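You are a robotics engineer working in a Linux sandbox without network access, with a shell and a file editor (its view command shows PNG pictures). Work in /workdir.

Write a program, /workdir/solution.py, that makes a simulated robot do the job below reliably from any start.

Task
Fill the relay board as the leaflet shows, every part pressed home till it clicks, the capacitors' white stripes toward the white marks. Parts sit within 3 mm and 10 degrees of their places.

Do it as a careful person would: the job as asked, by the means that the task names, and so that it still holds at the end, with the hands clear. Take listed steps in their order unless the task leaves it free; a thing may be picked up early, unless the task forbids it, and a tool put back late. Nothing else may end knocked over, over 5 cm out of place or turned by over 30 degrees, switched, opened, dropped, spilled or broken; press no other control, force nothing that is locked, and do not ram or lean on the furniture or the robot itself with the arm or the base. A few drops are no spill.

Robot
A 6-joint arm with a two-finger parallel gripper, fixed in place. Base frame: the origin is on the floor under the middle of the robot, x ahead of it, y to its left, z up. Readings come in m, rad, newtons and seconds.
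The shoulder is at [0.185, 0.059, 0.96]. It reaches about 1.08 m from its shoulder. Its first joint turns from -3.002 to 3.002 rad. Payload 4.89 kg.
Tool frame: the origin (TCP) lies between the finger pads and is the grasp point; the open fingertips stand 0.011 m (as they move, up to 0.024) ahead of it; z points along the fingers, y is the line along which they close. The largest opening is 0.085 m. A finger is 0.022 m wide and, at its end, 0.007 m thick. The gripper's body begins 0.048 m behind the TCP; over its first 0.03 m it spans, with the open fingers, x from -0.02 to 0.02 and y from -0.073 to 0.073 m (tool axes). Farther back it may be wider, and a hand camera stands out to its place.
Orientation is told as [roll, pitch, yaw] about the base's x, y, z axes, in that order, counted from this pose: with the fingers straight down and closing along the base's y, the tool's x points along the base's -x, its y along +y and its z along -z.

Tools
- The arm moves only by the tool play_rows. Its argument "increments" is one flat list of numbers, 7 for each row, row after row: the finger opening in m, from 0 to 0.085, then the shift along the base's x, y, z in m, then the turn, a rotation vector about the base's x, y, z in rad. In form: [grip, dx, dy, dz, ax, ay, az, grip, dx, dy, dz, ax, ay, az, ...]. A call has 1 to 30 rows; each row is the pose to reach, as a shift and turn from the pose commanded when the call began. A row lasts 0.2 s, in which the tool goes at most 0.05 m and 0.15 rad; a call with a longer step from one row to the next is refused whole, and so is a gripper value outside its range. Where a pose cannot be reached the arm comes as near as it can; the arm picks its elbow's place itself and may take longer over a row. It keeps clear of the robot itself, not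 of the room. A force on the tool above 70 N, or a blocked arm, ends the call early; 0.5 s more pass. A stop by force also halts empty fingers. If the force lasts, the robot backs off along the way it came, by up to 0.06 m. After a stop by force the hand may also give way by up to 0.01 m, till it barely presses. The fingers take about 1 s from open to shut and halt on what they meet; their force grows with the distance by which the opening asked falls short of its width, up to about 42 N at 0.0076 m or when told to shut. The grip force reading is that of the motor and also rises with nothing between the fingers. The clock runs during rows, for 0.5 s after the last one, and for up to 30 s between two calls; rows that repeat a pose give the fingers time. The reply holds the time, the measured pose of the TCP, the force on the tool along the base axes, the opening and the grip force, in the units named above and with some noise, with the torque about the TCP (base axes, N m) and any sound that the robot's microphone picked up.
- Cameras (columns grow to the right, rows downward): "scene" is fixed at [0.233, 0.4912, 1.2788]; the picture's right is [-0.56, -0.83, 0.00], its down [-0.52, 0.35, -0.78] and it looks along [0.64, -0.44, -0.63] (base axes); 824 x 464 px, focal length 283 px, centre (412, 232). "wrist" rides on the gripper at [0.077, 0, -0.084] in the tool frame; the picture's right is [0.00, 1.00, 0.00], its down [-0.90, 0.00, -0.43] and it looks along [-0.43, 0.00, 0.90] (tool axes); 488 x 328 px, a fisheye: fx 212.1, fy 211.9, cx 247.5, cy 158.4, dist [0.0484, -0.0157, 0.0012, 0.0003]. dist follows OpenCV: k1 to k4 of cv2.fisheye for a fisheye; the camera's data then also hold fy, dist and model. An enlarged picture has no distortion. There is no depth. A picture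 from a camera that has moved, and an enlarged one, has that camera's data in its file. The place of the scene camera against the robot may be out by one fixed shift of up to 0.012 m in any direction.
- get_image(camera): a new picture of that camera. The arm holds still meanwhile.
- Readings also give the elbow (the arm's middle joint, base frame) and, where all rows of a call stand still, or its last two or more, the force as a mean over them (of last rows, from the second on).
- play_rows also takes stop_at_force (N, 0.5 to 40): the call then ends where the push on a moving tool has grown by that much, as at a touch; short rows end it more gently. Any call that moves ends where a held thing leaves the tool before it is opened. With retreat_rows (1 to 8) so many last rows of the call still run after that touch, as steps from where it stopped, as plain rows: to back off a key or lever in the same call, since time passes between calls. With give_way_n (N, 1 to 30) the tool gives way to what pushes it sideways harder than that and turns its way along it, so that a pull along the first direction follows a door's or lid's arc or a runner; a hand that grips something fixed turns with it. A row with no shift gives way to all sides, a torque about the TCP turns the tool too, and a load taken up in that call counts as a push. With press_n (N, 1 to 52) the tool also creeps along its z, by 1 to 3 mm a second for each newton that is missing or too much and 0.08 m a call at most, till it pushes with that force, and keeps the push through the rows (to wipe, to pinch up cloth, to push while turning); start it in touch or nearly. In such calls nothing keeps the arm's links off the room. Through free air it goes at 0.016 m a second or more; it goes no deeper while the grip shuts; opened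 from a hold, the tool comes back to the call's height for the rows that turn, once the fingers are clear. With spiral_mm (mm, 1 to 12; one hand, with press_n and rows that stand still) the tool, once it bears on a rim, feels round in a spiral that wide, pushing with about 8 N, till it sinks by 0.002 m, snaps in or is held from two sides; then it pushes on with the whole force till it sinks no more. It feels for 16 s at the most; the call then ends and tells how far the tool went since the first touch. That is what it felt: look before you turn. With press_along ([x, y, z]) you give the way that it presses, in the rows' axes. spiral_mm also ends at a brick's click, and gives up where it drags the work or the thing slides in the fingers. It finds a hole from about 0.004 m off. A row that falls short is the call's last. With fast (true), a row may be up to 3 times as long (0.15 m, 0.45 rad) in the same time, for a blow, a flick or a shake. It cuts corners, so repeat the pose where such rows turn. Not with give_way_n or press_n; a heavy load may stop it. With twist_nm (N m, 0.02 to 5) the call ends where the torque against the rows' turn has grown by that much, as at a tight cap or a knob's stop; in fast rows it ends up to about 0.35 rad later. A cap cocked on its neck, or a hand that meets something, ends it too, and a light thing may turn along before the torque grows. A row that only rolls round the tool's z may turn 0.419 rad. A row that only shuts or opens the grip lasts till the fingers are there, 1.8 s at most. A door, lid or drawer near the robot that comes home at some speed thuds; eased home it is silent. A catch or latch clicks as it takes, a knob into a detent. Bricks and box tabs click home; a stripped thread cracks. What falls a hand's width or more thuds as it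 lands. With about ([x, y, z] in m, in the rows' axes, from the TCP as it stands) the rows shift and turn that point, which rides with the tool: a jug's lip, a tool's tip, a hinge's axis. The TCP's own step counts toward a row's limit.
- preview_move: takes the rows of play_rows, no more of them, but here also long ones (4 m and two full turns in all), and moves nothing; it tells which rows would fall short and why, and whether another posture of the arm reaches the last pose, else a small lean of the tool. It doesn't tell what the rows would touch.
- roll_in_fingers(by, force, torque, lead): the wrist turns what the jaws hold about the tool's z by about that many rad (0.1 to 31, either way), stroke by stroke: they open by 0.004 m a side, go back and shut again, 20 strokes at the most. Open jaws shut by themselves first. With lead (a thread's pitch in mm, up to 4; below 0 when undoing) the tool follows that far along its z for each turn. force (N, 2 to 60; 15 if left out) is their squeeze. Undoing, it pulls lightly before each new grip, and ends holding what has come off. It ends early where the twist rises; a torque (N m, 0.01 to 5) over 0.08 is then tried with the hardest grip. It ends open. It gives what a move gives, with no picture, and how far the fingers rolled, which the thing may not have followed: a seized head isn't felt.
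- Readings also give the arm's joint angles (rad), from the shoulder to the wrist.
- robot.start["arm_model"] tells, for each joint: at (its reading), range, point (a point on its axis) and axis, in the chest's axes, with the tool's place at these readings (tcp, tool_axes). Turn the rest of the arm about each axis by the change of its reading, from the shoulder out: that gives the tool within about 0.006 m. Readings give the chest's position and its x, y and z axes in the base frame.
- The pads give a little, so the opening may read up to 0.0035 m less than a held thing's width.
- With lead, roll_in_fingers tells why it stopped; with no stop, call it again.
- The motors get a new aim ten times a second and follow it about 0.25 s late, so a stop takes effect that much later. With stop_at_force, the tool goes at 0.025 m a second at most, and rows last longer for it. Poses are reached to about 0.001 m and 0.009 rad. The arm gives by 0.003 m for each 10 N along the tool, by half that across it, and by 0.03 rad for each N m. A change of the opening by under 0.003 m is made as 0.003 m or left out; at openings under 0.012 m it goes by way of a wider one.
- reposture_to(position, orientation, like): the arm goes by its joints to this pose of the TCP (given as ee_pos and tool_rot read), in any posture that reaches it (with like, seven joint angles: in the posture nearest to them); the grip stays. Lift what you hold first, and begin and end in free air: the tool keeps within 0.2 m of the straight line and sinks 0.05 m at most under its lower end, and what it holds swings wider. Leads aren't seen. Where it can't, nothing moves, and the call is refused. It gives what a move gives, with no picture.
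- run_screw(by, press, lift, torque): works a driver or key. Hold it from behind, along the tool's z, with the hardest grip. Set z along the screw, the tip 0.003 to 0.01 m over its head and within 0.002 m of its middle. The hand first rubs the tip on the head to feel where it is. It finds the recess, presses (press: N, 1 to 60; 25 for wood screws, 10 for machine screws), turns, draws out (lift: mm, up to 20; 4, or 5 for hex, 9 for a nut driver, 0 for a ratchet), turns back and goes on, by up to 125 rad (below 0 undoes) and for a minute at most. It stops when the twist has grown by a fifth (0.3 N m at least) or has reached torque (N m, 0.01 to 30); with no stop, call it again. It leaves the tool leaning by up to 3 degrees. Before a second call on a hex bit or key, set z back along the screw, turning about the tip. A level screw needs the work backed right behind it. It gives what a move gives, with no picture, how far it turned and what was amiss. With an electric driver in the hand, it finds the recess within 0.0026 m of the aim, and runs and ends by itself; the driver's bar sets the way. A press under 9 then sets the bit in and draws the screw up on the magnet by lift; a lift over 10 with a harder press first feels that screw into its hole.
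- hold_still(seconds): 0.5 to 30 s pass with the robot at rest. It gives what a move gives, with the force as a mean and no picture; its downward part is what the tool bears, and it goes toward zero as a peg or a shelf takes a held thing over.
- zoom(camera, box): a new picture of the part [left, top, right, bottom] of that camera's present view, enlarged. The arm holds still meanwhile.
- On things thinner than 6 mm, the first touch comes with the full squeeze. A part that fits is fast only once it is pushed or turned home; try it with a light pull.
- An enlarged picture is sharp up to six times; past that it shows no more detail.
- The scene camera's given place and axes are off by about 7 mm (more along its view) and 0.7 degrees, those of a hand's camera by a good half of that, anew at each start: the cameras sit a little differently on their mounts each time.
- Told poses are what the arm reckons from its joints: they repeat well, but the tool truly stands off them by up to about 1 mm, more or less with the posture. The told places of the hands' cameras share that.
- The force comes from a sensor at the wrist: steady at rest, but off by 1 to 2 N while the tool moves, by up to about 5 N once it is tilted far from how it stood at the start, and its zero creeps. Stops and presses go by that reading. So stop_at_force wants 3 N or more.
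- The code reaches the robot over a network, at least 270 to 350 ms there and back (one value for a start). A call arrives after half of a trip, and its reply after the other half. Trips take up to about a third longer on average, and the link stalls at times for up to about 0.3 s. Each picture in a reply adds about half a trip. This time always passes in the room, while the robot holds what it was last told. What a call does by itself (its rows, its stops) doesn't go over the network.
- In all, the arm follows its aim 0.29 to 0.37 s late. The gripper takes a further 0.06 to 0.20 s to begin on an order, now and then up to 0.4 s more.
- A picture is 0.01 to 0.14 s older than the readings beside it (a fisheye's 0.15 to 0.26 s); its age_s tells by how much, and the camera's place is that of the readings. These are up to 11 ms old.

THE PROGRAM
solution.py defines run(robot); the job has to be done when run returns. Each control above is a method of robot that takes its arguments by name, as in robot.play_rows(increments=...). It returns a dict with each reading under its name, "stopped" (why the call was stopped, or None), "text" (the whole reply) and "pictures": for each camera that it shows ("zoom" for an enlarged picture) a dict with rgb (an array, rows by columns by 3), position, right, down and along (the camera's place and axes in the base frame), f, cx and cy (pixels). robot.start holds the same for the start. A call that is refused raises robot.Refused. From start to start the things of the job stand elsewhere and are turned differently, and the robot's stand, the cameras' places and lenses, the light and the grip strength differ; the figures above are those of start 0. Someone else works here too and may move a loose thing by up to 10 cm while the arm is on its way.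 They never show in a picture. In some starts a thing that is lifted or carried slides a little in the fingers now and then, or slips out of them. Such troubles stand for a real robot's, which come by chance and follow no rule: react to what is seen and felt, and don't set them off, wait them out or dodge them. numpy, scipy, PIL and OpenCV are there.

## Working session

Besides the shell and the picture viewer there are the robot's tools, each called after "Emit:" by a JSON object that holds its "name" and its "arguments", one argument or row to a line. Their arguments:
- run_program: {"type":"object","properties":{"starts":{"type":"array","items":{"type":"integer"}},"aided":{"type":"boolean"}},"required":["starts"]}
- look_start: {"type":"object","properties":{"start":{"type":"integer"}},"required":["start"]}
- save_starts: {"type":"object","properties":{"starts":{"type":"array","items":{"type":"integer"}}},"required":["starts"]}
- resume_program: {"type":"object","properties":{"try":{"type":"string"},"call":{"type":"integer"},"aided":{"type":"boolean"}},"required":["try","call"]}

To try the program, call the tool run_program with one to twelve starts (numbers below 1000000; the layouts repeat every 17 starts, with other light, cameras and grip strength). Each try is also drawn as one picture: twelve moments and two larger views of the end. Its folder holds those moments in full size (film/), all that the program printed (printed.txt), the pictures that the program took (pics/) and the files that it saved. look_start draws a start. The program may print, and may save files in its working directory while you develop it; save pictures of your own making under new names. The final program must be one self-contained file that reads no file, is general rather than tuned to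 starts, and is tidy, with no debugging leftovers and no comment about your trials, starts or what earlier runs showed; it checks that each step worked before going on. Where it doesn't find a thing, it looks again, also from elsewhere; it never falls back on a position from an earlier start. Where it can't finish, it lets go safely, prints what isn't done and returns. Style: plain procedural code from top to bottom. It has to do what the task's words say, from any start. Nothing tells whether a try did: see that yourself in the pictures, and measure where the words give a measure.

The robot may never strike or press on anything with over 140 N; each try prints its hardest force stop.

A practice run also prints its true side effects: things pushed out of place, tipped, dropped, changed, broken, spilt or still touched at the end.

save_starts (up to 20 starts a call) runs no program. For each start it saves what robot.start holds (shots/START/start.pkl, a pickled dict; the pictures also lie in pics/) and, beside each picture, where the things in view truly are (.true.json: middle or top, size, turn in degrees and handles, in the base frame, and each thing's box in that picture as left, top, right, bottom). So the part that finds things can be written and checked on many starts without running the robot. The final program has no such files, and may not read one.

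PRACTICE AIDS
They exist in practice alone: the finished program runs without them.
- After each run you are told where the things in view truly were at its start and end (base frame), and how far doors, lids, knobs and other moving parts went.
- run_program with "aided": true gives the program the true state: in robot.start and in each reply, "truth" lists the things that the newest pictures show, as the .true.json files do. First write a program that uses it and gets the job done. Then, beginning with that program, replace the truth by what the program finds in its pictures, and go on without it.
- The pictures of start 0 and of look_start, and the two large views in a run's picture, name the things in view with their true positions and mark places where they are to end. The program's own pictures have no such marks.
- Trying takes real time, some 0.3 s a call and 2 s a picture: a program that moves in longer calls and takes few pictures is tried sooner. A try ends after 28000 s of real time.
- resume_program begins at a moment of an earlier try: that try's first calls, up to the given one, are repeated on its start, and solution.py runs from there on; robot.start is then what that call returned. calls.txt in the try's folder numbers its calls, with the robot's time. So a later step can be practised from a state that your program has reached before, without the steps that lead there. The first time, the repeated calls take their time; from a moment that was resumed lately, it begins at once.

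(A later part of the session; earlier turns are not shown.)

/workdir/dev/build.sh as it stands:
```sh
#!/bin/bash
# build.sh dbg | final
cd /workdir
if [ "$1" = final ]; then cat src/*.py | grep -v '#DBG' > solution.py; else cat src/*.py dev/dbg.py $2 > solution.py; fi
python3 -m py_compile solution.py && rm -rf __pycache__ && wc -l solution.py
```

```bash
cd /workdir && cat src/i_look.py
```

```text
# ---------------------------------------------------------------- looking

def camera_pose(picture):
    axes = np.array([picture["right"], picture["down"], picture["along"]]).T
    return pose(1000 * np.array(picture["position"]), Rotation.from_matrix(axes).as_matrix())


def new_view(picture, source, point=None):
    rgb = np.asarray(picture["rgb"])[..., :3]
    view = Record(rgb=rgb, smooth=cv2.GaussianBlur(rgb.astype(np.float32), (0, 0), 0.8), camera=camera_pose(picture),
                  f=picture["f"], centre=np.array([picture["cx"], picture["cy"]]) - 0.5, source=source, point=point,
                  maps={}, hand=[])
    if source == "wrist":
        view.camera, view.tool = arm.tool @ cameras.mount, arm.tool
        view.hand = [(FINGER, at) for at in finger_poses(arm.tool, arm.width)]
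    return view


def picture(point, radius):
    """An enlarged picture from the wrist camera of the space round a point."""
    lens = arm.robot.start["pictures"]["wrist"]
    local = apply(inverse(arm.tool @ cameras.mount), point)
    off = np.arctan2(np.hypot(*local[:2]), local[2])
    bent = off * (1 + sum(k * off ** (2 * i + 2) for i, k in enumerate(lens["dist"])))
    half = int(np.clip(lens["f"] * np.arctan(radius / np.linalg.norm(local)), 40, 112))
    middle = unit(local[:2]) * bent * lens["f"] + [lens["cx"], lens["cy"]]
    column, row = np.clip(middle, half, np.array(lens["rgb"].shape[1::-1]) - half).astype(int).tolist()
    reply = arm.robot.zoom(camera="wrist", box=[column - half, row - half, column + half, row + half])
    return new_view(reply["pictures"]["zoom"], "wrist", point)


def viewpoints(point, toward, far, inward=10 * DEG):
    """Tool poses, at all spins, whose camera sees a point from this direction and distance."""
    sight = turn(-inward * Y) @ Z
    level = unit(np.cross(toward, X))
    frame = np.array([level, np.cross(-toward, level), -toward]).T
    axes = frame @ turn(span(0, 2 * np.pi, 20 * DEG)[:, None] * Z) @ np.array([np.cross(Y, sight), Y, sight])
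    return np.array([pose(point + far * toward - a @ cameras.mount[:3, 3], a) for a in axes])


def effort(tools):
    """A measure of the time that the arm needs to get to these poses."""
    turning = np.linalg.norm(posture(tools)[0] - posture(arm.aim)[0], axis=-1)
    return np.maximum(turning / 0.6, np.linalg.norm(tools[..., :3, 3] - arm.aim[:3, 3], axis=-1) / 220)


def look(point, radius, choices, heights, spin=None):
    """Take a picture from the first of the choices (direction, distance) that the hand can get to."""
    tries = 0
    for toward, far in choices:
        tools = viewpoints(point, toward, far)
        cost = effort(tools) if spin is None else abs(posture(tools)[0][:, 3] - spin)
        cost[~has_room(tools, arm.opening, heights, 12)] = np.inf
        if np.isfinite(cost.min()):
            path, tries = find_way(tools[cost.argmin()], heights), tries + 1
            if path:
                follow(path, rest=3)
                return picture(point, radius)
            if tries == 4:
                break
    return None


def around(heading, slant, far):
    """Directions and distances for a look, starting with the wanted one."""
    changes = [(turned, lower, back) for turned in (0, 25, -25, 50, -50, 80, -80) for lower in (0, 12, 25, 40)
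               for back in (0, 50, 120)]
    changes.sort(key=lambda c: abs(c[0]) + 2.2 * c[1] + 0.7 * c[2])
    return [(slanted(heading + turned * DEG, slant - lower * DEG), far + back) for turned, lower, back in changes]


def scan(heights, turned=0.0):
    """Overlapping pictures of the whole table, taken at a slant so that the lamps don't glare."""
    views, stops = [], [(x, -50) for x in (400, 200, 0, -200, -400)] + [(x, 210) for x in (-400, -220, 0, 220, 400)]
    for number, (x, y) in enumerate(stops):
        heading = np.pi + turned + (35 * DEG if number % 2 else -35 * DEG)
        choices = [(slanted(heading + change * DEG, slant * DEG), far) for far in (430, 500)
                   for slant in (24, 34, 12) for change in (0, 40, -40)]
        views.append(look(apply(world.table, [x, y, 0]), 250, choices, heights))
    return [view for view in views if view]


def scan_again(heights):
    """The pictures of the first scan once more, each marked where something unknown has come to lie."""
    views, known = [], world.first_places + [(p.coarse, p.at) for p in world.parts if p.at is not None]
    for before in world.scan:
        travel(before.tool, heights, rest=3)
        views.append(picture(before.point, 250))
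        mark_changes(views[-1], before, known)
    return views


def calibrate(views, stiffness):
    """Fit the level board's pose and the wrist camera's true place on its mount to views of the board.

    Where the hand is turned alike in all views, the two shifts can't be told apart and the camera is held stiffly.
    """
    give, prior = np.diag([0.03] * 3 + [1e8, 1e8, 30] + [stiffness] * 3 + [3e4] * 3), cameras.mount
    for reach in (12, 9, 7, 7, 5, 5, 3, 3, 2, 2, 1.4, 1, 0.7):
        rows, errors, weights = [], [], []
        for view in views:
            view.camera = view.tool @ cameras.mount
            match = match_edges(BOARD, world.board, view, reach)
            if match:
                on_board, in_camera = match.normal @ world.board[:3, :3], match.normal @ view.camera[:3, :3]
                seen = apply(inverse(view.camera), match.world)
                rows.append(np.c_[on_board, np.cross(match.local, on_board), -in_camera, -np.cross(seen, in_camera)])
                errors.append(match.error)
                weights.append(match.weight)
        pull = np.r_[0, 0, 0, np.cross(Z, world.board[2, :3]), twist_between(cameras.mount, prior)]
        step = solve(np.vstack(rows), np.concatenate(errors), np.concatenate(weights), 0.5 * reach, give, pull)
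        world.board, cameras.mount = nudged(world.board, step[:6]), nudged(cameras.mount, step[6:])
    for view in views + world.scan:
        view.camera = view.tool @ cameras.mount


def calibrate_closely(views):
    """Calibrate on close views, from other places of the camera too if the board's edges don't bear the first out."""
    board, mount, fits = world.board, cameras.mount, []
    for shift in np.vstack([0 * Z, *(far * np.eye(3) for far in (6, -6, 12, -12))]):
        world.board, cameras.mount = board, shifted(mount, shift)
        calibrate(views, 0.3)
        fits.append((edge_support(BOARD, world.board, views)[0], world.board, cameras.mount))
        if fits[-1][0] > 0.47:
            break
    support, world.board, cameras.mount = max(fits, key=lambda fit: fit[0])
    note("board", support, world.board[:3, 3], len(world.scan), len(views), len(fits))  #DBG
    if support < 0.35:
        raise Trouble("the board wasn't found")
    calibrate(views, 0.3)


def balance(views):
    """Take the wrist camera's colour cast from the bare table round the board."""
    ring = grid(world.board, np.arange(-400, 400, 8), np.array([-170, -150, -130, 130, 150]), 0)
    colours = np.vstack([sample(v.smooth, pixels)[inside(v, pixels)] for v in views for pixels in project(v, ring)[:1]])
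    cameras.white["wrist"] = np.median(colours / (colours[:, 1:2] + 1), 0) / TABLE_TINT
    for view in views:
        view.maps = {}


def find_board(views):
    """Find the board roughly in these views, scan the table round it, and calibrate the wrist camera on it.

    Until a camera's colour cast is known, any green will do for the board's.
    """
    ahead, turns = pose([700, 0, 740], turn(-90 * DEG * Z)), np.arange(-42, 43, 6) * DEG
    world.table = find_rectangles(views, "greenish", ahead, (350, 250), BOARD_SIZE, turns, step=6)[0][0]
    world.scan = scan(height_map([air(270)]))
    world.board = find_rectangles(world.scan, "greenish", world.table, (120, 120), BOARD_SIZE, turns / 4)[0][0]
    calibrate(world.scan, 30)
    balance(world.scan)
    world.table = world.board
    find_leaflet(world.scan)
    heights = height_map([*fixtures(), air(60)])
    stops = ((60, 0, 270, 32, 1.9), (-50, 20, 90, 32, 0.8), (0, 0, 0, 18, 0), (-70, 0, 270, 30, -0.3),
             (50, 0, 210, 32, -1.0), (-60, 0, 150, 32, -1.9))
    close = [look(apply(world.board, [x, y, 25]), 110, around(heading * DEG, slant * DEG, 230), heights, spin)
             for x, y, heading, slant, spin in stops]
    calibrate_closely([view for view in close if view])
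    world.table = world.board


def find_loose_things(views):
    """Find the foam blocks, and the parts whose places aren't known."""
    for side in (0, 1):
        find_foam(side, views)
    for _ in range(2):
        find_parts([part for part in world.parts if part.at is None], views)


def survey():
    """Find the board and the things round it. If that fails, start anew from fresh pictures and those of the scan."""
    mount = inverse(arm.tool) @ camera_pose(arm.robot.start["pictures"]["wrist"])
    for _ in range(3):
        cameras.mount, scene = mount, arm.robot.get_image(camera="scene")["pictures"]["scene"]
        with suppress(Trouble, ValueError):
            find_board([new_view(scene, "scene"), *world.scan])
            find_loose_things(world.scan)
            world.first_places = [(part.coarse, part.at) for part in loose_parts()]
            return
    raise Trouble("the board wasn't found")


def look_again():
    """Scan the table anew, since any loose thing on it may have been moved."""
    views = scan(height_map([*things(), air(60)]))
    spot = find_rectangles(views, "board", world.board, (120, 120), BOARD_SIZE, span(-0.6, 0.6, 0.03))[0][0]
    moved = refine(BOARD, spot, views, (7, 5, 3, 2, 1.4), level_give(spot, tilt=1e6))
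    if edge_support(BOARD, moved, views, reach=2)[0] > edge_support(BOARD, world.board, views, reach=2)[0] + 0.1:
        shift_board(moved)
    known = [(part, part.at) for part in loose_parts()]
    for part, _ in known:
        lose(part, middle_of(part))
    find_loose_things(views)
    for part, at in known:
        if part.at is None or np.linalg.norm(middle_of(part) - part.last_seen) < 15:
            part.at = at
        else:  #DBG
            note("has moved", part.name, middle_of(part) - part.last_seen)  #DBG


def foam_has_moved(side):
    """Look at a foam block anew, and take its new place if that suits the pictures clearly better."""
    before, heights = world.foams[side], height_map([*things(), air(60)])
    views = [look(before[:3, 3], 150, around(heading * DEG, 25 * DEG, 300), heights) for heading in (140, 220)]
    views = [view for view in views if view]
    find_foam(side, views)
    old, new = (edge_support(FOAMS[side], at, views, reach=1.5)[0] for at in (before, world.foams[side]))
    note("foam", len(views), old, new, twist_between(before, world.foams[side]) * [1, 1, 1, 1000, 1000, 1000], at=world.foams[side])  #DBG
    if new < old + 0.08:
        world.foams[side] = before
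    return world.foams[side] is not before


def fresh_sights(part, choices, views):
    """Those of the choices (direction, distance) that show most of a part, and from a new side."""
    middle, points, others = middle_of(part), apply(part.at, part.skin[::7]), things(but=part)
    points[:, 2] = np.maximum(points[:, 2], ground_under(middle)[2]) + 3
    for toward, far in choices:
        if all(toward @ unit(view.camera[:3, 3] - middle) < np.cos(32 * DEG) for view in views):
            if hidden(points, middle + far * toward, others).mean() < 0.5:
                yield toward, far


def examine(part):
    """Look closely at a part from its ends and sides, and settle how it lies.

    Gives whether it is clearly there. If not, the fit is kept as a guess.
    """
    heights, views, match, place = height_map([*things(), air(45)]), [], 0, middle_of(part)
    for turned in (20, 200, 320, 140):
        axis = part.at[:3, 2 if abs(part.at[2, 2]) < 0.7 else 0]
        choices = around(np.arctan2(axis[1], axis[0]) + turned * DEG, 40 * DEG, 200)
        view = look(middle_of(part), 62, fresh_sights(part, choices, views), heights)
        views += [view] if view else []
        if view and len(views) > 1:
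            score, lead, share = fit_closely(part, views)
            note("examine", part.name, len(views), score, lead, share, at=part.at)  #DBG
            match = min(score / 0.62, share / 0.46)
            if share > 0.5 and score > 0.9 and (lead > 0.08 or not part.pockets) or share < 0.25 and score < 0.25:
                break
    if match < 1:
        part.guesses.append((match, part.at))
        lose(part, place)
    return part.at is not None


def suspects(part):
    """Merits and poses at which a lost part may lie: round where it was last seen, then all over the table."""
    heights = height_map([*things(), air(60)])
    if part.last_seen is not None:
        place = np.r_[part.last_seen[:2], world.table[2, 3]]
        views = [look(place, 190, around(heading * DEG, 25 * DEG, 330), heights) for heading in (100, 180, 260)]
        yield from likely_poses(part, part.colour, [view for view in views if view], place)[:3]
    views = scan_again(heights)
    yield from likely_poses(part, "changed", views)[:3]
    yield from likely_poses(part, part.colour, views)[:3]
    yield from likely_poses(part, part.colour, scan(heights, 25 * DEG))[:3]


def search(part):
    """Examine one likely place after another till the part is found. It may have fallen on any side."""
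    part.rests += [up for up in (Z, X, Y, -Z) if np.max(np.array(part.rests) @ up) < 0.4]
    tried = []
    for merit, at in suspects(part):
        note("suspect", part.name, merit, apply(inverse(world.table) @ at, part.middle))  #DBG
        if all(distance(at @ pose(part.middle), known) > 15 for known in tried):
            tried.append(at @ pose(part.middle))
            part.at = at
            if examine(part):
                return
    match, part.at = max(part.guesses, key=lambda guess: guess[0], default=(0, None))
    if match < 0.8:
        lose(part, None)
        raise Trouble("it is nowhere to be seen")
```

```bash
cd /workdir && dev/build.sh dbg
```

```text
2101 solution.py
```

Emit:
{"name": "run_program", "arguments": {
  "starts": [5000,6001,6002,6003,6004,6005,6006,6007]
}}

```text
start 5000: the program ran to its end; ended at 1638 s after 547 calls; force stops 0; side effects: none; picture: runs/035_start5000/film.png
truly, at the start (base frame, m): orange relay middle [0.724, 0.38, 0.751], turned 118.0 degrees; blue relay middle [0.945, 0.25, 0.751], turned 147.0 degrees; blue relay middle [0.876, 0.339, 0.751], turned 14.0 degrees; orange relay middle [0.77, 0.349, 0.751], turned -79.0 degrees; cream timer module middle [0.807, -0.502, 0.754], turned 9.0 degrees; yellow fuse middle [0.884, 0.261, 0.744], turned 104.0 degrees; green fuse middle [0.635, 0.192, 0.744], turned 85.0 degrees; red fuse middle [0.759, 0.101, 0.745], turned 90.0 degrees; blue fuse middle [0.676, 0.089, 0.749], turned 90.0 degrees; clear fuse cover middle [0.878, 0.153, 0.758], turned -76.0 degrees; purple capacitor middle [0.691, -0.262, 0.753], turned -78.0 degrees; purple capacitor middle [0.747, -0.269, 0.752], turned 77.0 degrees; two-way terminal plug middle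 [0.811, -0.234, 0.749], turned 176.0 degrees; three-way terminal plug middle [0.895, -0.141, 0.747], turned -158.0 degrees; four-way terminal plug middle [0.64, -0.285, 0.747], turned 158.0 degrees; gold heat sink middle [0.859, -0.281, 0.751], turned -180.0 degrees
truly, at the end (base frame, m): orange relay middle [0.818, -0.092, 0.779], turned -90.0 degrees; blue relay middle [0.818, 0.0, 0.779], turned -90.0 degrees; blue relay middle [0.818, -0.046, 0.779], turned -90.0 degrees; orange relay middle [0.818, 0.046, 0.779], turned -90.0 degrees; cream timer module middle [0.818, -0.168, 0.78], turned -90.0 degrees; yellow fuse middle [0.75, 0.041, 0.773], turned 90.0 degrees; green fuse middle [0.75, 0.019, 0.773], turned -90.0 degrees; red fuse middle [0.75, -0.003, 0.773], turned -90.0 degrees; blue fuse middle [0.75, -0.025, 0.773], turned -90.0 degrees; clear fuse cover middle [0.75, 0.008, 0.778], turned 90.0 degrees; purple capacitor middle [0.75, -0.083, 0.78], turned -90.0 degrees; purple capacitor middle [0.75, -0.132, 0.78], turned -90.0 degrees; two-way terminal plug middle [0.684, 0.048, 0.77], turned -91.0 degrees; three-way terminal plug middle [0.684, -0.003, 0.77], turned -90.0 degrees; four-way terminal plug middle [0.684, -0.063, 0.77], turned 90.0 degrees; gold heat sink middle [0.75, -0.187, 0.775], turned -90.0 degrees
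sim 1638s real 1977s cpu 153s calls 547 mem 304

start 6001: the program ran to its end; ended at 1603 s after 548 calls; force stops 0; side effects: none; picture: runs/035_start6001/film.png
truly, at the start (base frame, m): orange relay middle [0.572, 0.374, 0.751], turned 124.0 degrees; blue relay middle [0.76, 0.286, 0.751], turned 132.0 degrees; blue relay middle [0.714, 0.492, 0.751], turned -43.0 degrees; orange relay middle [0.777, 0.162, 0.754], turned 0.0 degrees; cream timer module middle [0.762, -0.366, 0.748], turned -153.0 degrees; yellow fuse middle [0.621, 0.442, 0.744], turned 110.0 degrees; green fuse middle [0.896, 0.286, 0.744], turned 54.0 degrees; red fuse middle [0.502, 0.46, 0.744], turned 15.0 degrees; blue fuse middle [0.798, 0.236, 0.744], turned 46.0 degrees; clear fuse cover middle [0.531, 0.268, 0.758], turned -98.0 degrees; purple capacitor middle [0.659, -0.402, 0.752], turned -127.0 degrees; purple capacitor middle [0.788, -0.061, 0.752], turned -105.0 degrees; two-way terminal plug middle [0.876, -0.22, 0.747], turned 64.0 degrees; three-way terminal plug middle [0.531, -0.156, 0.747], turned -3.0 degrees; four-way terminal plug middle [0.829, -0.279, 0.747], turned -116.0 degrees; gold heat sink middle [0.797, -0.005, 0.751], turned -4.0 degrees
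truly, at the end (base frame, m): orange relay middle [0.718, 0.009, 0.779], turned -90.0 degrees; blue relay middle [0.718, 0.101, 0.779], turned -90.0 degrees; blue relay middle [0.718, 0.055, 0.779], turned -90.0 degrees; orange relay middle [0.718, 0.147, 0.778], turned -90.0 degrees; cream timer module middle [0.718, -0.068, 0.78], turned -90.0 degrees; yellow fuse middle [0.65, 0.141, 0.773], turned -90.0 degrees; green fuse middle [0.65, 0.119, 0.773], turned -90.0 degrees; red fuse middle [0.65, 0.097, 0.773], turned -90.0 degrees; blue fuse middle [0.65, 0.075, 0.773], turned -90.0 degrees; clear fuse cover middle [0.65, 0.108, 0.778], turned 90.0 degrees; purple capacitor middle [0.65, 0.018, 0.78], turned -90.0 degrees; purple capacitor middle [0.65, -0.032, 0.78], turned -90.0 degrees; two-way terminal plug middle [0.584, 0.148, 0.77], turned -89.0 degrees; three-way terminal plug middle [0.584, 0.098, 0.77], turned -90.0 degrees; four-way terminal plug middle [0.584, 0.038, 0.77], turned 90.0 degrees; gold heat sink middle [0.65, -0.087, 0.775], turned -90.0 degrees
sim 1603s real 1969s cpu 131s calls 548 mem 301

start 6002: the program ran to its end; ended at 1258 s after 427 calls; force stops 0; side effects: none; picture: runs/035_start6002/film.png
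truly, at the start (base frame, m): orange relay middle [0.781, 0.39, 0.751], turned -90.0 degrees; blue relay middle [0.529, 0.196, 0.753], turned 122.0 degrees; blue relay middle [0.837, 0.281, 0.751], turned -3.0 degrees; orange relay middle [0.747, 0.435, 0.751], turned -45.0 degrees; cream timer module middle [0.831, -0.415, 0.748], turned 21.0 degrees; yellow fuse middle [0.603, 0.492, 0.744], turned -17.0 degrees; green fuse middle [0.495, 0.251, 0.744], turned -153.0 degrees; red fuse middle [0.493, 0.357, 0.744], turned -17.0 degrees; blue fuse middle [0.559, 0.357, 0.744], turned -44.0 degrees; clear fuse cover middle [0.775, 0.267, 0.758], turned 86.0 degrees; purple capacitor middle [0.548, -0.17, 0.752], turned 25.0 degrees; purple capacitor middle [0.563, -0.252, 0.752], turned -112.0 degrees; two-way terminal plug middle [0.768, -0.109, 0.749], turned -88.0 degrees; three-way terminal plug middle [0.549, -0.32, 0.747], turned -38.0 degrees; four-way terminal plug middle [0.827, -0.259, 0.747], turned -22.0 degrees; gold heat sink middle [0.761, -0.267, 0.751], turned 152.0 degrees
truly, at the end (base frame, m): orange relay middle [0.718, 0.009, 0.779], turned -90.0 degrees; blue relay middle [0.718, 0.055, 0.779], turned -90.0 degrees; blue relay middle [0.718, 0.101, 0.779], turned -90.0 degrees; orange relay middle [0.718, 0.147, 0.779], turned -90.0 degrees; cream timer module middle [0.718, -0.068, 0.78], turned -90.0 degrees; yellow fuse middle [0.65, 0.141, 0.773], turned -90.0 degrees; green fuse middle [0.65, 0.119, 0.773], turned -90.0 degrees; red fuse middle [0.65, 0.097, 0.773], turned -90.0 degrees; blue fuse middle [0.65, 0.075, 0.773], turned -90.0 degrees; clear fuse cover middle [0.65, 0.108, 0.778], turned -90.0 degrees; purple capacitor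 middle [0.65, 0.018, 0.78], turned -90.0 degrees; purple capacitor middle [0.65, -0.032, 0.78], turned -90.0 degrees; two-way terminal plug middle [0.584, 0.148, 0.77], turned -90.0 degrees; three-way terminal plug middle [0.584, 0.098, 0.77], turned -90.0 degrees; four-way terminal plug middle [0.584, 0.038, 0.77], turned -90.0 degrees; gold heat sink middle [0.65, -0.087, 0.775], turned -90.0 degrees
sim 1258s real 1635s cpu 120s calls 427 mem 303

start 6003: the program ran to its end; ended at 1554 s after 524 calls; force stops 0; side effects: none; picture: runs/035_start6003/film.png
truly, at the start (base frame, m): orange relay middle [0.724, 0.381, 0.751], turned 119.0 degrees; blue relay middle [0.945, 0.251, 0.751], turned 147.0 degrees; blue relay middle [0.876, 0.339, 0.751], turned 14.0 degrees; orange relay middle [0.77, 0.35, 0.751], turned -79.0 degrees; cream timer module middle [0.807, -0.502, 0.754], turned 9.0 degrees; yellow fuse middle [0.884, 0.262, 0.744], turned 104.0 degrees; green fuse middle [0.635, 0.193, 0.744], turned 85.0 degrees; red fuse middle [0.759, 0.101, 0.745], turned 90.0 degrees; blue fuse middle [0.676, 0.089, 0.749], turned 90.0 degrees; clear fuse cover middle [0.878, 0.154, 0.758], turned -76.0 degrees; purple capacitor middle [0.692, -0.261, 0.753], turned -78.0 degrees; purple capacitor middle [0.747, -0.269, 0.752], turned 77.0 degrees; two-way terminal plug middle [0.811, -0.233, 0.749], turned 176.0 degrees; three-way terminal plug middle [0.895, -0.141, 0.747], turned -158.0 degrees; four-way terminal plug middle [0.64, -0.285, 0.747], turned 158.0 degrees; gold heat sink middle [0.859, -0.28, 0.751], turned -180.0 degrees
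truly, at the end (base frame, m): orange relay middle [0.818, -0.091, 0.779], turned -90.0 degrees; blue relay middle [0.818, 0.001, 0.779], turned -90.0 degrees; blue relay middle [0.818, -0.045, 0.779], turned -90.0 degrees; orange relay middle [0.818, 0.047, 0.779], turned -90.0 degrees; cream timer module middle [0.818, -0.168, 0.78], turned -90.0 degrees; yellow fuse middle [0.75, 0.041, 0.773], turned 90.0 degrees; green fuse middle [0.75, 0.019, 0.773], turned -90.0 degrees; red fuse middle [0.75, -0.003, 0.773], turned -90.0 degrees; blue fuse middle [0.75, -0.025, 0.773], turned -90.0 degrees; clear fuse cover middle [0.75, 0.008, 0.778], turned 90.0 degrees; purple capacitor middle [0.75, -0.132, 0.78], turned -90.0 degrees; purple capacitor middle [0.75, -0.082, 0.78], turned -90.0 degrees; two-way terminal plug middle [0.684, 0.048, 0.771], turned -91.0 degrees; three-way terminal plug middle [0.684, -0.002, 0.77], turned -90.0 degrees; four-way terminal plug middle [0.684, -0.062, 0.77], turned 90.0 degrees; gold heat sink middle [0.75, -0.187, 0.775], turned -90.0 degrees
sim 1553s real 1910s cpu 137s calls 524 mem 306

start 6004: the program ran to its end; ended at 1583 s after 526 calls; force stops 0; side effects: none; picture: runs/035_start6004/film.png
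truly, at the start (base frame, m): orange relay middle [0.472, 0.105, 0.753], turned 163.0 degrees; blue relay middle [0.663, 0.156, 0.751], turned 176.0 degrees; blue relay middle [0.524, 0.265, 0.751], turned 119.0 degrees; orange relay middle [0.548, 0.148, 0.754], turned 90.0 degrees; cream timer module middle [0.448, -0.251, 0.748], turned 77.0 degrees; yellow fuse middle [0.849, 0.232, 0.744], turned -25.0 degrees; green fuse middle [0.739, 0.126, 0.744], turned -157.0 degrees; red fuse middle [0.765, 0.251, 0.744], turned 23.0 degrees; blue fuse middle [0.445, 0.231, 0.744], turned 12.0 degrees; clear fuse cover middle [0.887, 0.322, 0.758], turned -5.0 degrees; purple capacitor middle [0.765, 0.035, 0.753], turned 179.0 degrees; purple capacitor middle [0.497, -0.441, 0.752], turned -89.0 degrees; two-way terminal plug middle [0.718, -0.413, 0.747], turned 110.0 degrees; three-way terminal plug middle [0.574, -0.429, 0.747], turned 98.0 degrees; four-way terminal plug middle [0.57, -0.185, 0.751], turned 35.0 degrees; gold heat sink middle [0.611, -0.513, 0.751], turned 1.0 degrees
truly, at the end (base frame, m): orange relay middle [0.668, -0.041, 0.779], turned -90.0 degrees; blue relay middle [0.668, 0.005, 0.779], turned -90.0 degrees; blue relay middle [0.668, 0.051, 0.779], turned -90.0 degrees; orange relay middle [0.668, 0.097, 0.779], turned -90.0 degrees; cream timer module middle [0.668, -0.118, 0.78], turned -90.0 degrees; yellow fuse middle [0.6, 0.091, 0.773], turned -90.0 degrees; green fuse middle [0.6, 0.069, 0.773], turned -90.0 degrees; red fuse middle [0.6, 0.047, 0.773], turned -90.0 degrees; blue fuse middle [0.6, 0.025, 0.773], turned -90.0 degrees; clear fuse cover middle [0.6, 0.058, 0.778], turned -90.0 degrees; purple capacitor middle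 [0.6, -0.082, 0.78], turned -90.0 degrees; purple capacitor middle [0.6, -0.032, 0.78], turned -90.0 degrees; two-way terminal plug middle [0.534, 0.098, 0.77], turned 89.0 degrees; three-way terminal plug middle [0.534, 0.048, 0.77], turned -90.0 degrees; four-way terminal plug middle [0.534, -0.012, 0.77], turned -90.0 degrees; gold heat sink middle [0.6, -0.137, 0.775], turned -90.0 degrees
sim 1583s real 1983s cpu 131s calls 526 mem 304

start 6005: the program ran to its end; ended at 1707 s after 572 calls; force stops 0; side effects: none; picture: runs/035_start6005/film.png
truly, at the start (base frame, m): orange relay middle [0.852, 0.279, 0.751], turned -47.0 degrees; blue relay middle [0.872, 0.222, 0.754], turned 0.0 degrees; blue relay middle [0.682, 0.264, 0.751], turned -70.0 degrees; orange relay middle [0.747, 0.248, 0.754], turned 90.0 degrees; cream timer module middle [0.762, -0.365, 0.748], turned -144.0 degrees; yellow fuse middle [0.945, 0.402, 0.744], turned 43.0 degrees; green fuse middle [0.652, 0.383, 0.744], turned -73.0 degrees; red fuse middle [0.885, 0.479, 0.744], turned 11.0 degrees; blue fuse middle [0.648, 0.479, 0.744], turned -44.0 degrees; clear fuse cover middle [0.971, 0.334, 0.758], turned -176.0 degrees; purple capacitor middle [0.681, -0.263, 0.752], turned 177.0 degrees; purple capacitor middle [0.87, -0.14, 0.752], turned -30.0 degrees; two-way terminal plug middle [0.625, -0.113, 0.747], turned 77.0 degrees; three-way terminal plug middle [0.646, -0.182, 0.747], turned -117.0 degrees; four-way terminal plug middle [0.677, -0.331, 0.747], turned 152.0 degrees; gold heat sink middle [1.003, -0.195, 0.751], turned -45.0 degrees
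truly, at the end (base frame, m): orange relay middle [0.818, 0.197, 0.779], turned -90.0 degrees; blue relay middle [0.818, 0.151, 0.779], turned -90.0 degrees; blue relay middle [0.818, 0.105, 0.779], turned -90.0 degrees; orange relay middle [0.818, 0.059, 0.779], turned -90.0 degrees; cream timer module middle [0.818, -0.018, 0.78], turned -90.0 degrees; yellow fuse middle [0.75, 0.191, 0.773], turned 90.0 degrees; green fuse middle [0.75, 0.169, 0.773], turned -90.0 degrees; red fuse middle [0.75, 0.147, 0.773], turned -90.0 degrees; blue fuse middle [0.75, 0.125, 0.773], turned -90.0 degrees; clear fuse cover middle [0.75, 0.158, 0.778], turned -90.0 degrees; purple capacitor middle [0.75, 0.068, 0.78], turned -90.0 degrees; purple capacitor middle [0.75, 0.018, 0.78], turned -90.0 degrees; two-way terminal plug middle [0.684, 0.198, 0.77], turned 91.0 degrees; three-way terminal plug middle [0.684, 0.148, 0.77], turned -90.0 degrees; four-way terminal plug middle [0.684, 0.088, 0.77], turned 90.0 degrees; gold heat sink middle [0.75, -0.037, 0.775], turned 90.0 degrees
sim 1706s real 2011s cpu 181s calls 572 mem 303

start 6006: the program ran to its end; ended at 1665 s after 431 calls; force stops 0; side effects: none; picture: runs/035_start6006/film.png
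truly, at the start (base frame, m): orange relay middle [0.847, 0.445, 0.751], turned 167.0 degrees; blue relay middle [0.761, 0.486, 0.751], turned -169.0 degrees; blue relay middle [0.68, 0.282, 0.751], turned -92.0 degrees; orange relay middle [0.915, 0.434, 0.751], turned -65.0 degrees; cream timer module middle [0.962, -0.358, 0.748], turned -100.0 degrees; yellow fuse middle [1.035, 0.348, 0.744], turned 43.0 degrees; green fuse middle [0.874, 0.106, 0.746], turned -2.0 degrees; red fuse middle [0.644, 0.343, 0.744], turned 160.0 degrees; blue fuse middle [0.592, 0.417, 0.744], turned 4.0 degrees; clear fuse cover middle [0.88, 0.305, 0.758], turned -123.0 degrees; purple capacitor middle [0.897, -0.021, 0.752], turned 46.0 degrees; purple capacitor middle [0.887, -0.275, 0.752], turned 96.0 degrees; two-way terminal plug middle [0.629, -0.306, 0.747], turned -176.0 degrees; three-way terminal plug middle [0.699, -0.338, 0.747], turned -85.0 degrees; four-way terminal plug middle [0.836, -0.086, 0.749], turned 180.0 degrees; gold heat sink middle [0.909, -0.173, 0.751], turned 5.0 degrees
truly, at the end (base frame, m): orange relay middle [0.818, 0.196, 0.779], turned -90.0 degrees; blue relay middle [0.818, 0.15, 0.779], turned -90.0 degrees; blue relay middle [0.818, 0.104, 0.779], turned -90.0 degrees; orange relay middle [0.818, 0.059, 0.779], turned -90.0 degrees; cream timer module middle [0.962, -0.358, 0.748], turned -100.0 degrees; yellow fuse middle [0.895, 0.499, 0.744], turned -15.0 degrees; green fuse middle [0.75, 0.169, 0.773], turned 90.0 degrees; red fuse middle [0.75, 0.147, 0.773], turned -90.0 degrees; blue fuse middle [0.75, 0.125, 0.773], turned -90.0 degrees; clear fuse cover middle [0.65, 0.279, 0.761], turned 0.0 degrees; purple capacitor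 middle [0.897, -0.021, 0.752], turned 46.0 degrees; purple capacitor middle [0.887, -0.275, 0.752], turned 96.0 degrees; three-way terminal plug middle [0.699, -0.338, 0.747], turned -85.0 degrees; pink parts holder middle [0.76, 0.37, 0.749], turned -90.0 degrees; leaflet middle [1.034, 0.08, 0.873], turned -90.0 degrees
ting, part.at, goals, heights) if goals and number == 0 else None
          ~~~~~~~~^^^^^^^^^^^^^^^^^^^^^^^^^^^^^^^^^^^^^^^^
  File "solution.py", line 1536, in best_leg
    batch = chosen(batch, can_grip(at @ batch.tools, batch.widths, spare, heights))
                          ~~~~~~~~^^^^^^^^^^^^^^^^^^^^^^^^^^^^^^^^^^^^^^^^^^^^^^^^
  File "solution.py", line 1518, in can_grip
    free = has_room(tools, widths + spare, heights)
  File "solution.py", line 2090, in has_room
    if _tm.process_time() > _D.cpu or _tm.time() - _D.t0 > _D.real: raise RuntimeError('watchdog')
                                                                    ^^^^^^^^^^^^^^^^^^^^^^^^^^^^^^
RuntimeError: watchdog

sim 1664s real 2232s cpu 450s calls 431 mem 319

start 6007: the program ran to its end; ended at 1693 s after 554 calls; force stops 0; side effects: none; picture: runs/035_start6007/film.png
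truly, at the start (base frame, m): orange relay middle [0.573, 0.489, 0.751], turned -112.0 degrees; blue relay middle [0.752, 0.456, 0.751], turned 13.0 degrees; blue relay middle [0.802, 0.384, 0.751], turned 160.0 degrees; orange relay middle [0.848, 0.385, 0.751], turned -35.0 degrees; cream timer module middle [0.778, -0.141, 0.748], turned -172.0 degrees; yellow fuse middle [0.533, 0.191, 0.748], turned 180.0 degrees; green fuse middle [0.801, 0.123, 0.744], turned 85.0 degrees; red fuse middle [0.574, 0.562, 0.744], turned 160.0 degrees; blue fuse middle [0.798, 0.244, 0.744], turned -170.0 degrees; purple capacitor middle [0.495, 0.101, 0.753], turned 169.0 degrees; purple capacitor middle [0.849, -0.119, 0.752], turned -23.0 degrees; two-way terminal plug middle [0.691, -0.045, 0.747], turned 110.0 degrees; three-way terminal plug middle [0.761, -0.29, 0.747], turned 158.0 degrees; four-way terminal plug middle [0.859, -0.252, 0.747], turned 144.0 degrees; gold heat sink middle [0.799, 0.057, 0.751], turned 2.0 degrees; small red knob middle [0.497, -0.263, 0.749], turned 11.0 degrees
truly, at the end (base frame, m): orange relay middle [0.718, 0.247, 0.779], turned -90.0 degrees; blue relay middle [0.718, 0.201, 0.779], turned -90.0 degrees; blue relay middle [0.718, 0.155, 0.779], turned -90.0 degrees; orange relay middle [0.718, 0.109, 0.779], turned -90.0 degrees; cream timer module middle [0.718, 0.032, 0.78], turned -90.0 degrees; yellow fuse middle [0.65, 0.241, 0.773], turned 90.0 degrees; green fuse middle [0.65, 0.219, 0.773], turned -90.0 degrees; red fuse middle [0.65, 0.197, 0.774], turned -90.0 degrees; blue fuse middle [0.65, 0.175, 0.773], turned -90.0 degrees; clear fuse cover middle [0.65, 0.208, 0.778], turned -90.0 degrees; purple capacitor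 middle [0.65, 0.068, 0.78], turned -90.0 degrees; purple capacitor middle [0.65, 0.118, 0.78], turned -90.0 degrees; two-way terminal plug middle [0.584, 0.248, 0.77], turned -89.0 degrees; three-way terminal plug middle [0.584, 0.198, 0.77], turned -90.0 degrees; four-way terminal plug middle [0.584, 0.138, 0.77], turned -90.0 degrees; gold heat sink middle [0.65, 0.013, 0.775], turned -90.0 degrees
sim 1693s real 2052s cpu 171s calls 554 mem 302
```

```bash
cd /workdir; ls runs/035_start6006 | head; cat dev/f.sh; grep -n -E "LEG|TROUBLE|LOOK|heard|suspect|lost|slip" runs/035_start6006/log.txt | cut -c1-170 | head -120
```

```text
calls.txt
film
film.png
log.pkl
log.txt
pics
printed.txt
solution.py
#!/bin/bash
# f.sh RUN START from to [exclude regex]
awk -v a=$3 -v b=$4 '$1>=a && $1<=b' /workdir/runs/$1_start$2/log.txt | grep -vE "${5:-host|heard snap}" | cut -c1-${6:-125}
4:39 LEG orange relay socket 55.00 False 39.90
11:51 heard snap
17:62 LEG blue relay table 90.00 False 54.80
23:78 LEG blue relay socket 50.00 False 39.90
29:88 heard snap
33:95 LEG blue relay socket 55.00 False 39.90
39:106 heard snap
43:114 LEG orange relay table 90.00 False 54.80
48:129 LEG orange relay socket 50.00 False 39.90
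54:140 heard snap
60:156 LEG fuse cover aside 0.00 False 0.00
64:162 TROUBLE yellow fuse it slipped out of the fingers 
66:168 LEG yellow fuse push 68.59 False 0.00
69:177 LEG yellow fuse push 68.79 True 0.00
72:186 LEG yellow fuse push 68.86 True 0.00
75:195 LEG yellow fuse push 68.64 True 0.00
78:204 LEG yellow fuse push 68.55 False 0.00
81:213 LEG yellow fuse push 68.63 True 0.00
84:222 LEG yellow fuse push 68.49 True 0.00
86:225 TROUBLE yellow fuse no way to its socket was found 
88:231 LEG yellow fuse push 68.68 True 0.00
91:240 LEG yellow fuse push 68.65 True 0.00
94:249 LEG yellow fuse push 68.68 True 0.00
97:258 LEG yellow fuse push 68.71 True 0.00
100:267 LEG yellow fuse push 68.67 True 0.00
103:276 LEG yellow fuse push 68.66 True 0.00
106:285 LEG yellow fuse push 68.47 True 0.00
108:288 TROUBLE yellow fuse no way to its socket was found 
110:294 LEG green fuse socket 55.00 False 41.00
116:305 heard snap
120:312 LEG red fuse socket 45.00 True 41.00
126:322 heard snap
130:329 LEG blue fuse socket 50.00 False 41.00
136:340 heard snap
139:343 LOOK AGAIN
146:380 LEG fuse cover aside 0.00 False 0.00
151:394 LEG yellow fuse push 68.65 False 0.00
155:405 LEG yellow fuse push 53.53 True 85.00
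159:417 LEG yellow fuse table 55.00 False 41.00
```

View /workdir/runs/035_start6006/film.png

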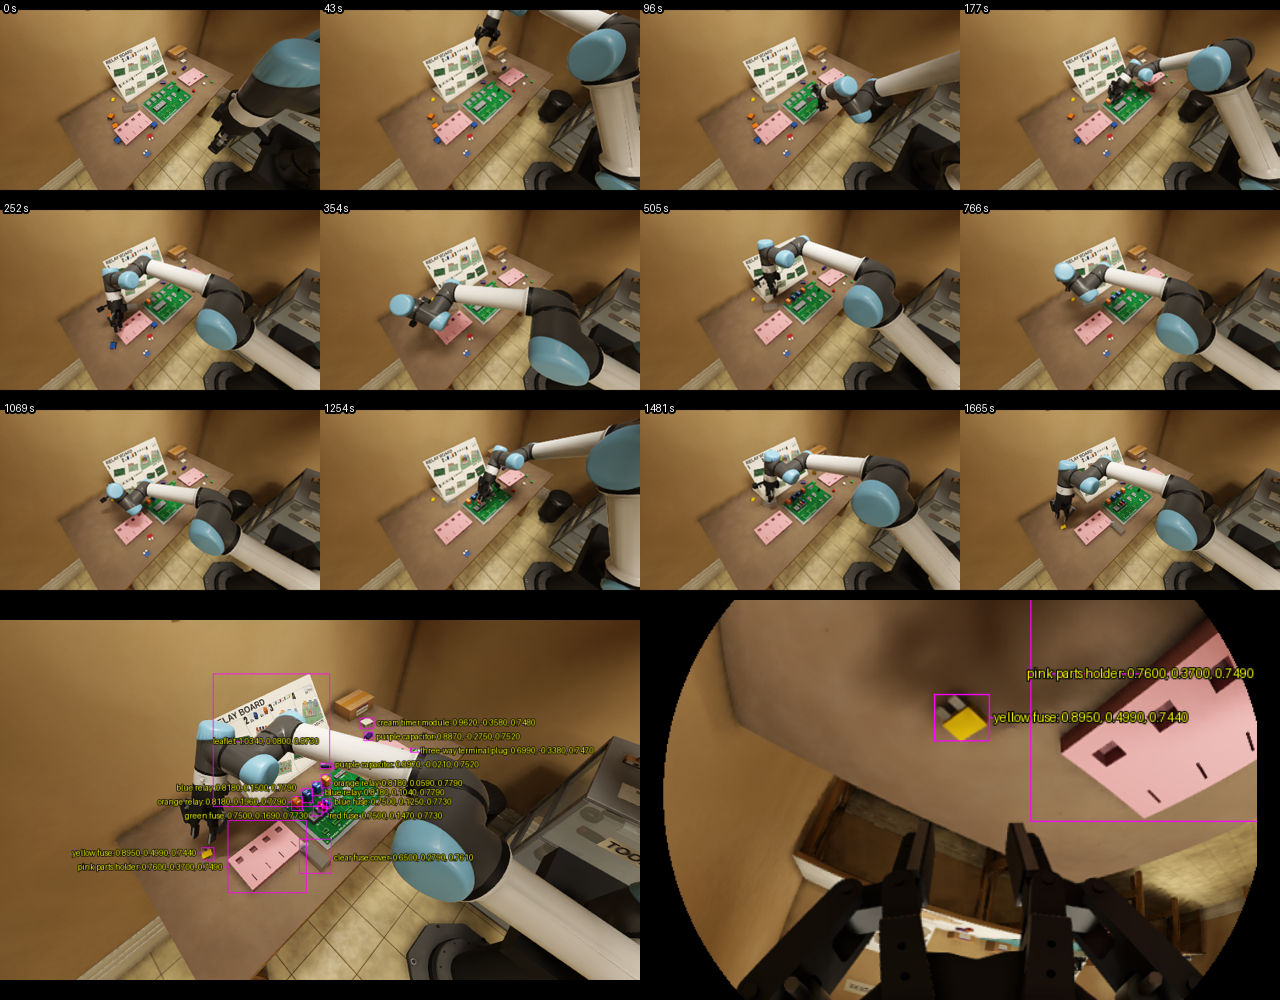

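```bash
cd /workdir && dev/f.sh 035 6006 141 430 | head -110
```

```text
141 relaxed [-0.50 0.90 1.30]
149 examine yellow fuse 2 1.28 0.51 0.74
153 examine fuse cover 2 0.88 0.24 0.64
156 examine fuse cover 3 0.96 0.29 0.67
156 LEG fuse cover aside 0.00 False 0.00
159 before grip 0.64 [0.12 0.23 0.25 -0.00 0.68 -0.05]
161 gripped 40.90 41.20 [0.50 0.10 0.00] [0.22 -0.06 -0.55 -0.12 -0.17 -0.21]
162 stopped stopped in row 7: the held thing left the tool; the commanded pose is now the measured one
162 TROUBLE yellow fuse it slipped out of the fingers 
168 examine yellow fuse 2 1.20 0.41 0.75
168 LEG yellow fuse push 68.59 False 0.00
171 push touch True 11.36 [2.40 0.50 0.50]
177 examine yellow fuse 2 1.33 0.45 0.74
177 LEG yellow fuse push 68.79 True 0.00
179 push touch True 12.36 [2.00 0.40 0.40]
186 examine yellow fuse 2 1.29 0.44 0.74
186 LEG yellow fuse push 68.86 True 0.00
188 push touch True 12.00 [1.70 -0.20 -0.20]
195 examine yellow fuse 2 1.34 0.48 0.75
195 LEG yellow fuse push 68.64 True 0.00
197 push touch True 13.16 [1.70 0.30 0.30]
204 examine yellow fuse 2 1.34 0.48 0.74
204 LEG yellow fuse push 68.55 False 0.00
207 push touch True 13.06 [2.30 0.00 0.00]
213 examine yellow fuse 2 1.35 0.46 0.74
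213 LEG yellow fuse push 68.63 True 0.00
215 push touch True 12.25 [1.70 0.00 -0.50]
222 examine yellow fuse 2 1.36 0.49 0.75
222 LEG yellow fuse push 68.49 True 0.00
224 push touch True 12.15 [2.00 0.20 0.10]
225 TROUBLE yellow fuse no way to its socket was found 
231 examine yellow fuse 2 1.29 0.44 0.75
231 LEG yellow fuse push 68.68 True 0.00
233 push touch True 12.86 [1.80 0.10 -0.20]
240 examine yellow fuse 2 1.33 0.47 0.74
240 LEG yellow fuse push 68.65 True 0.00
242 push touch True 13.56 [2.00 0.20 -0.50]
249 examine yellow fuse 2 1.25 0.42 0.75
249 LEG yellow fuse push 68.68 True 0.00
251 push touch True 13.26 [1.90 -0.10 0.00]
258 examine yellow fuse 2 1.30 0.44 0.75
258 LEG yellow fuse push 68.71 True 0.00
260 push touch True 13.46 [1.80 -0.10 0.70]
267 examine yellow fuse 2 1.25 0.44 0.75
267 LEG yellow fuse push 68.67 True 0.00
269 push touch True 12.86 [1.40 0.20 -0.30]
276 examine yellow fuse 2 1.30 0.45 0.75
276 LEG yellow fuse push 68.66 True 0.00
278 push touch True 13.26 [1.50 -0.20 -0.40]
285 examine yellow fuse 2 1.30 0.48 0.73
285 LEG yellow fuse push 68.47 True 0.00
287 push touch True 11.93 [1.40 -0.40 -0.50]
288 TROUBLE yellow fuse no way to its socket was found 
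294 examine green fuse 2 1.43 0.66 0.78
294 LEG green fuse socket 55.00 False 41.00
297 before grip 0.85 [0.12 -0.12 -0.06 -0.04 0.03 -0.02]
299 gripped 29.00 29.20 [0.30 -1.00 -0.60] [-0.05 0.31 -0.26 0.22 -0.02 0.15]
302 hold [0.60 0.71] [-0.53 0.05 -1.49 -0.01 -1.76 -0.01]
304 tried [-0.32 -0.16 7.09] [-1.10 -1.20 6.70] False 0
305 pushed [-0.13 -0.08 -1.23] [-5.10 -2.30 17.40] False 1
306 relaxed [-2.50 -2.10 7.10]
312 examine red fuse 2 1.60 0.72 0.75
312 LEG red fuse socket 45.00 True 41.00
314 before grip 0.79 [-0.03 0.18 -0.23 0.01 -0.06 0.04]
316 gripped 29.00 29.20 [-0.80 -0.30 2.20] [0.27 0.14 -0.47 0.02 0.03 0.27]
319 hold [0.62] [-0.07 0.06 0.22 0.01 0.05 0.00]
321 tried [1.27 0.02 6.83] [0.00 -3.10 2.60] False 0
322 pushed [1.17 0.11 0.55] [-4.10 -2.70 18.20] False 1
323 relaxed [-0.70 -2.90 4.30]
329 examine blue fuse 2 1.50 0.68 0.75
329 LEG blue fuse socket 50.00 False 41.00
332 before grip 0.73 [0.35 -0.07 -0.15 -0.14 -0.16 -0.05]
334 gripped 29.00 29.20 [0.40 -0.60 -0.90] [-0.14 -0.11 -0.31 -0.08 0.17 -0.16]
337 hold [0.68] [0.59 0.02 -0.19 -0.01 0.19 -0.02]
339 tried [0.45 0.18 6.96] [-1.10 0.20 2.70] False 0
340 pushed [0.68 0.22 0.39] [-4.20 1.30 20.00] False 1
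341 relaxed [-0.80 0.30 4.80]
343 LOOK AGAIN
363 has moved capacitor [8.67 254.42 -1.30]
363 has moved capacitor [-8.92 -254.74 -0.25]
369 examine yellow fuse 2 1.36 0.50 0.77
374 examine fuse cover 2 0.85 0.52 0.60
376 examine fuse cover 3 0.77 0.32 0.58
380 examine fuse cover 4 0.73 0.33 0.59
380 LEG fuse cover aside 0.00 False 0.00
382 before grip 0.72 [-0.08 0.32 -0.48 -0.01 -0.18 -0.57]
384 gripped 37.30 36.80 [0.70 -1.00 0.10] [0.17 0.14 -0.36 0.27 -0.10 0.10]
387 laid -0.59 [-0.60 -0.40 1.60]
394 examine yellow fuse 2 1.39 0.52 0.77
394 LEG yellow fuse push 68.65 False 0.00
397 push touch False -0.34 [1.00 -0.80 -0.50]
398 shoved False [-0.47 51.15 -0.54] [1.00 -1.00 -1.10]
405 examine yellow fuse 2 1.27 0.63 0.69
405 LEG yellow fuse push 53.53 True 85.00
407 push touch False 0.71 [1.10 -0.80 -1.50]
408 shoved False [-39.64 22.95 0.01] [0.80 -0.90 -1.60]
417 examine yellow fuse 2 1.46 0.63 0.81
417 LEG yellow fuse table 55.00 False 41.00
420 before grip 0.75 [0.69 0.10 -0.39 -0.07 0.49 0.05]
422 gripped 29.00 29.20 [0.90 -0.20 -1.20] [-0.10 0.11 -0.22 -0.01 0.02 0.07]
424 laid 0.82 [1.70 -0.50 0.40]
```

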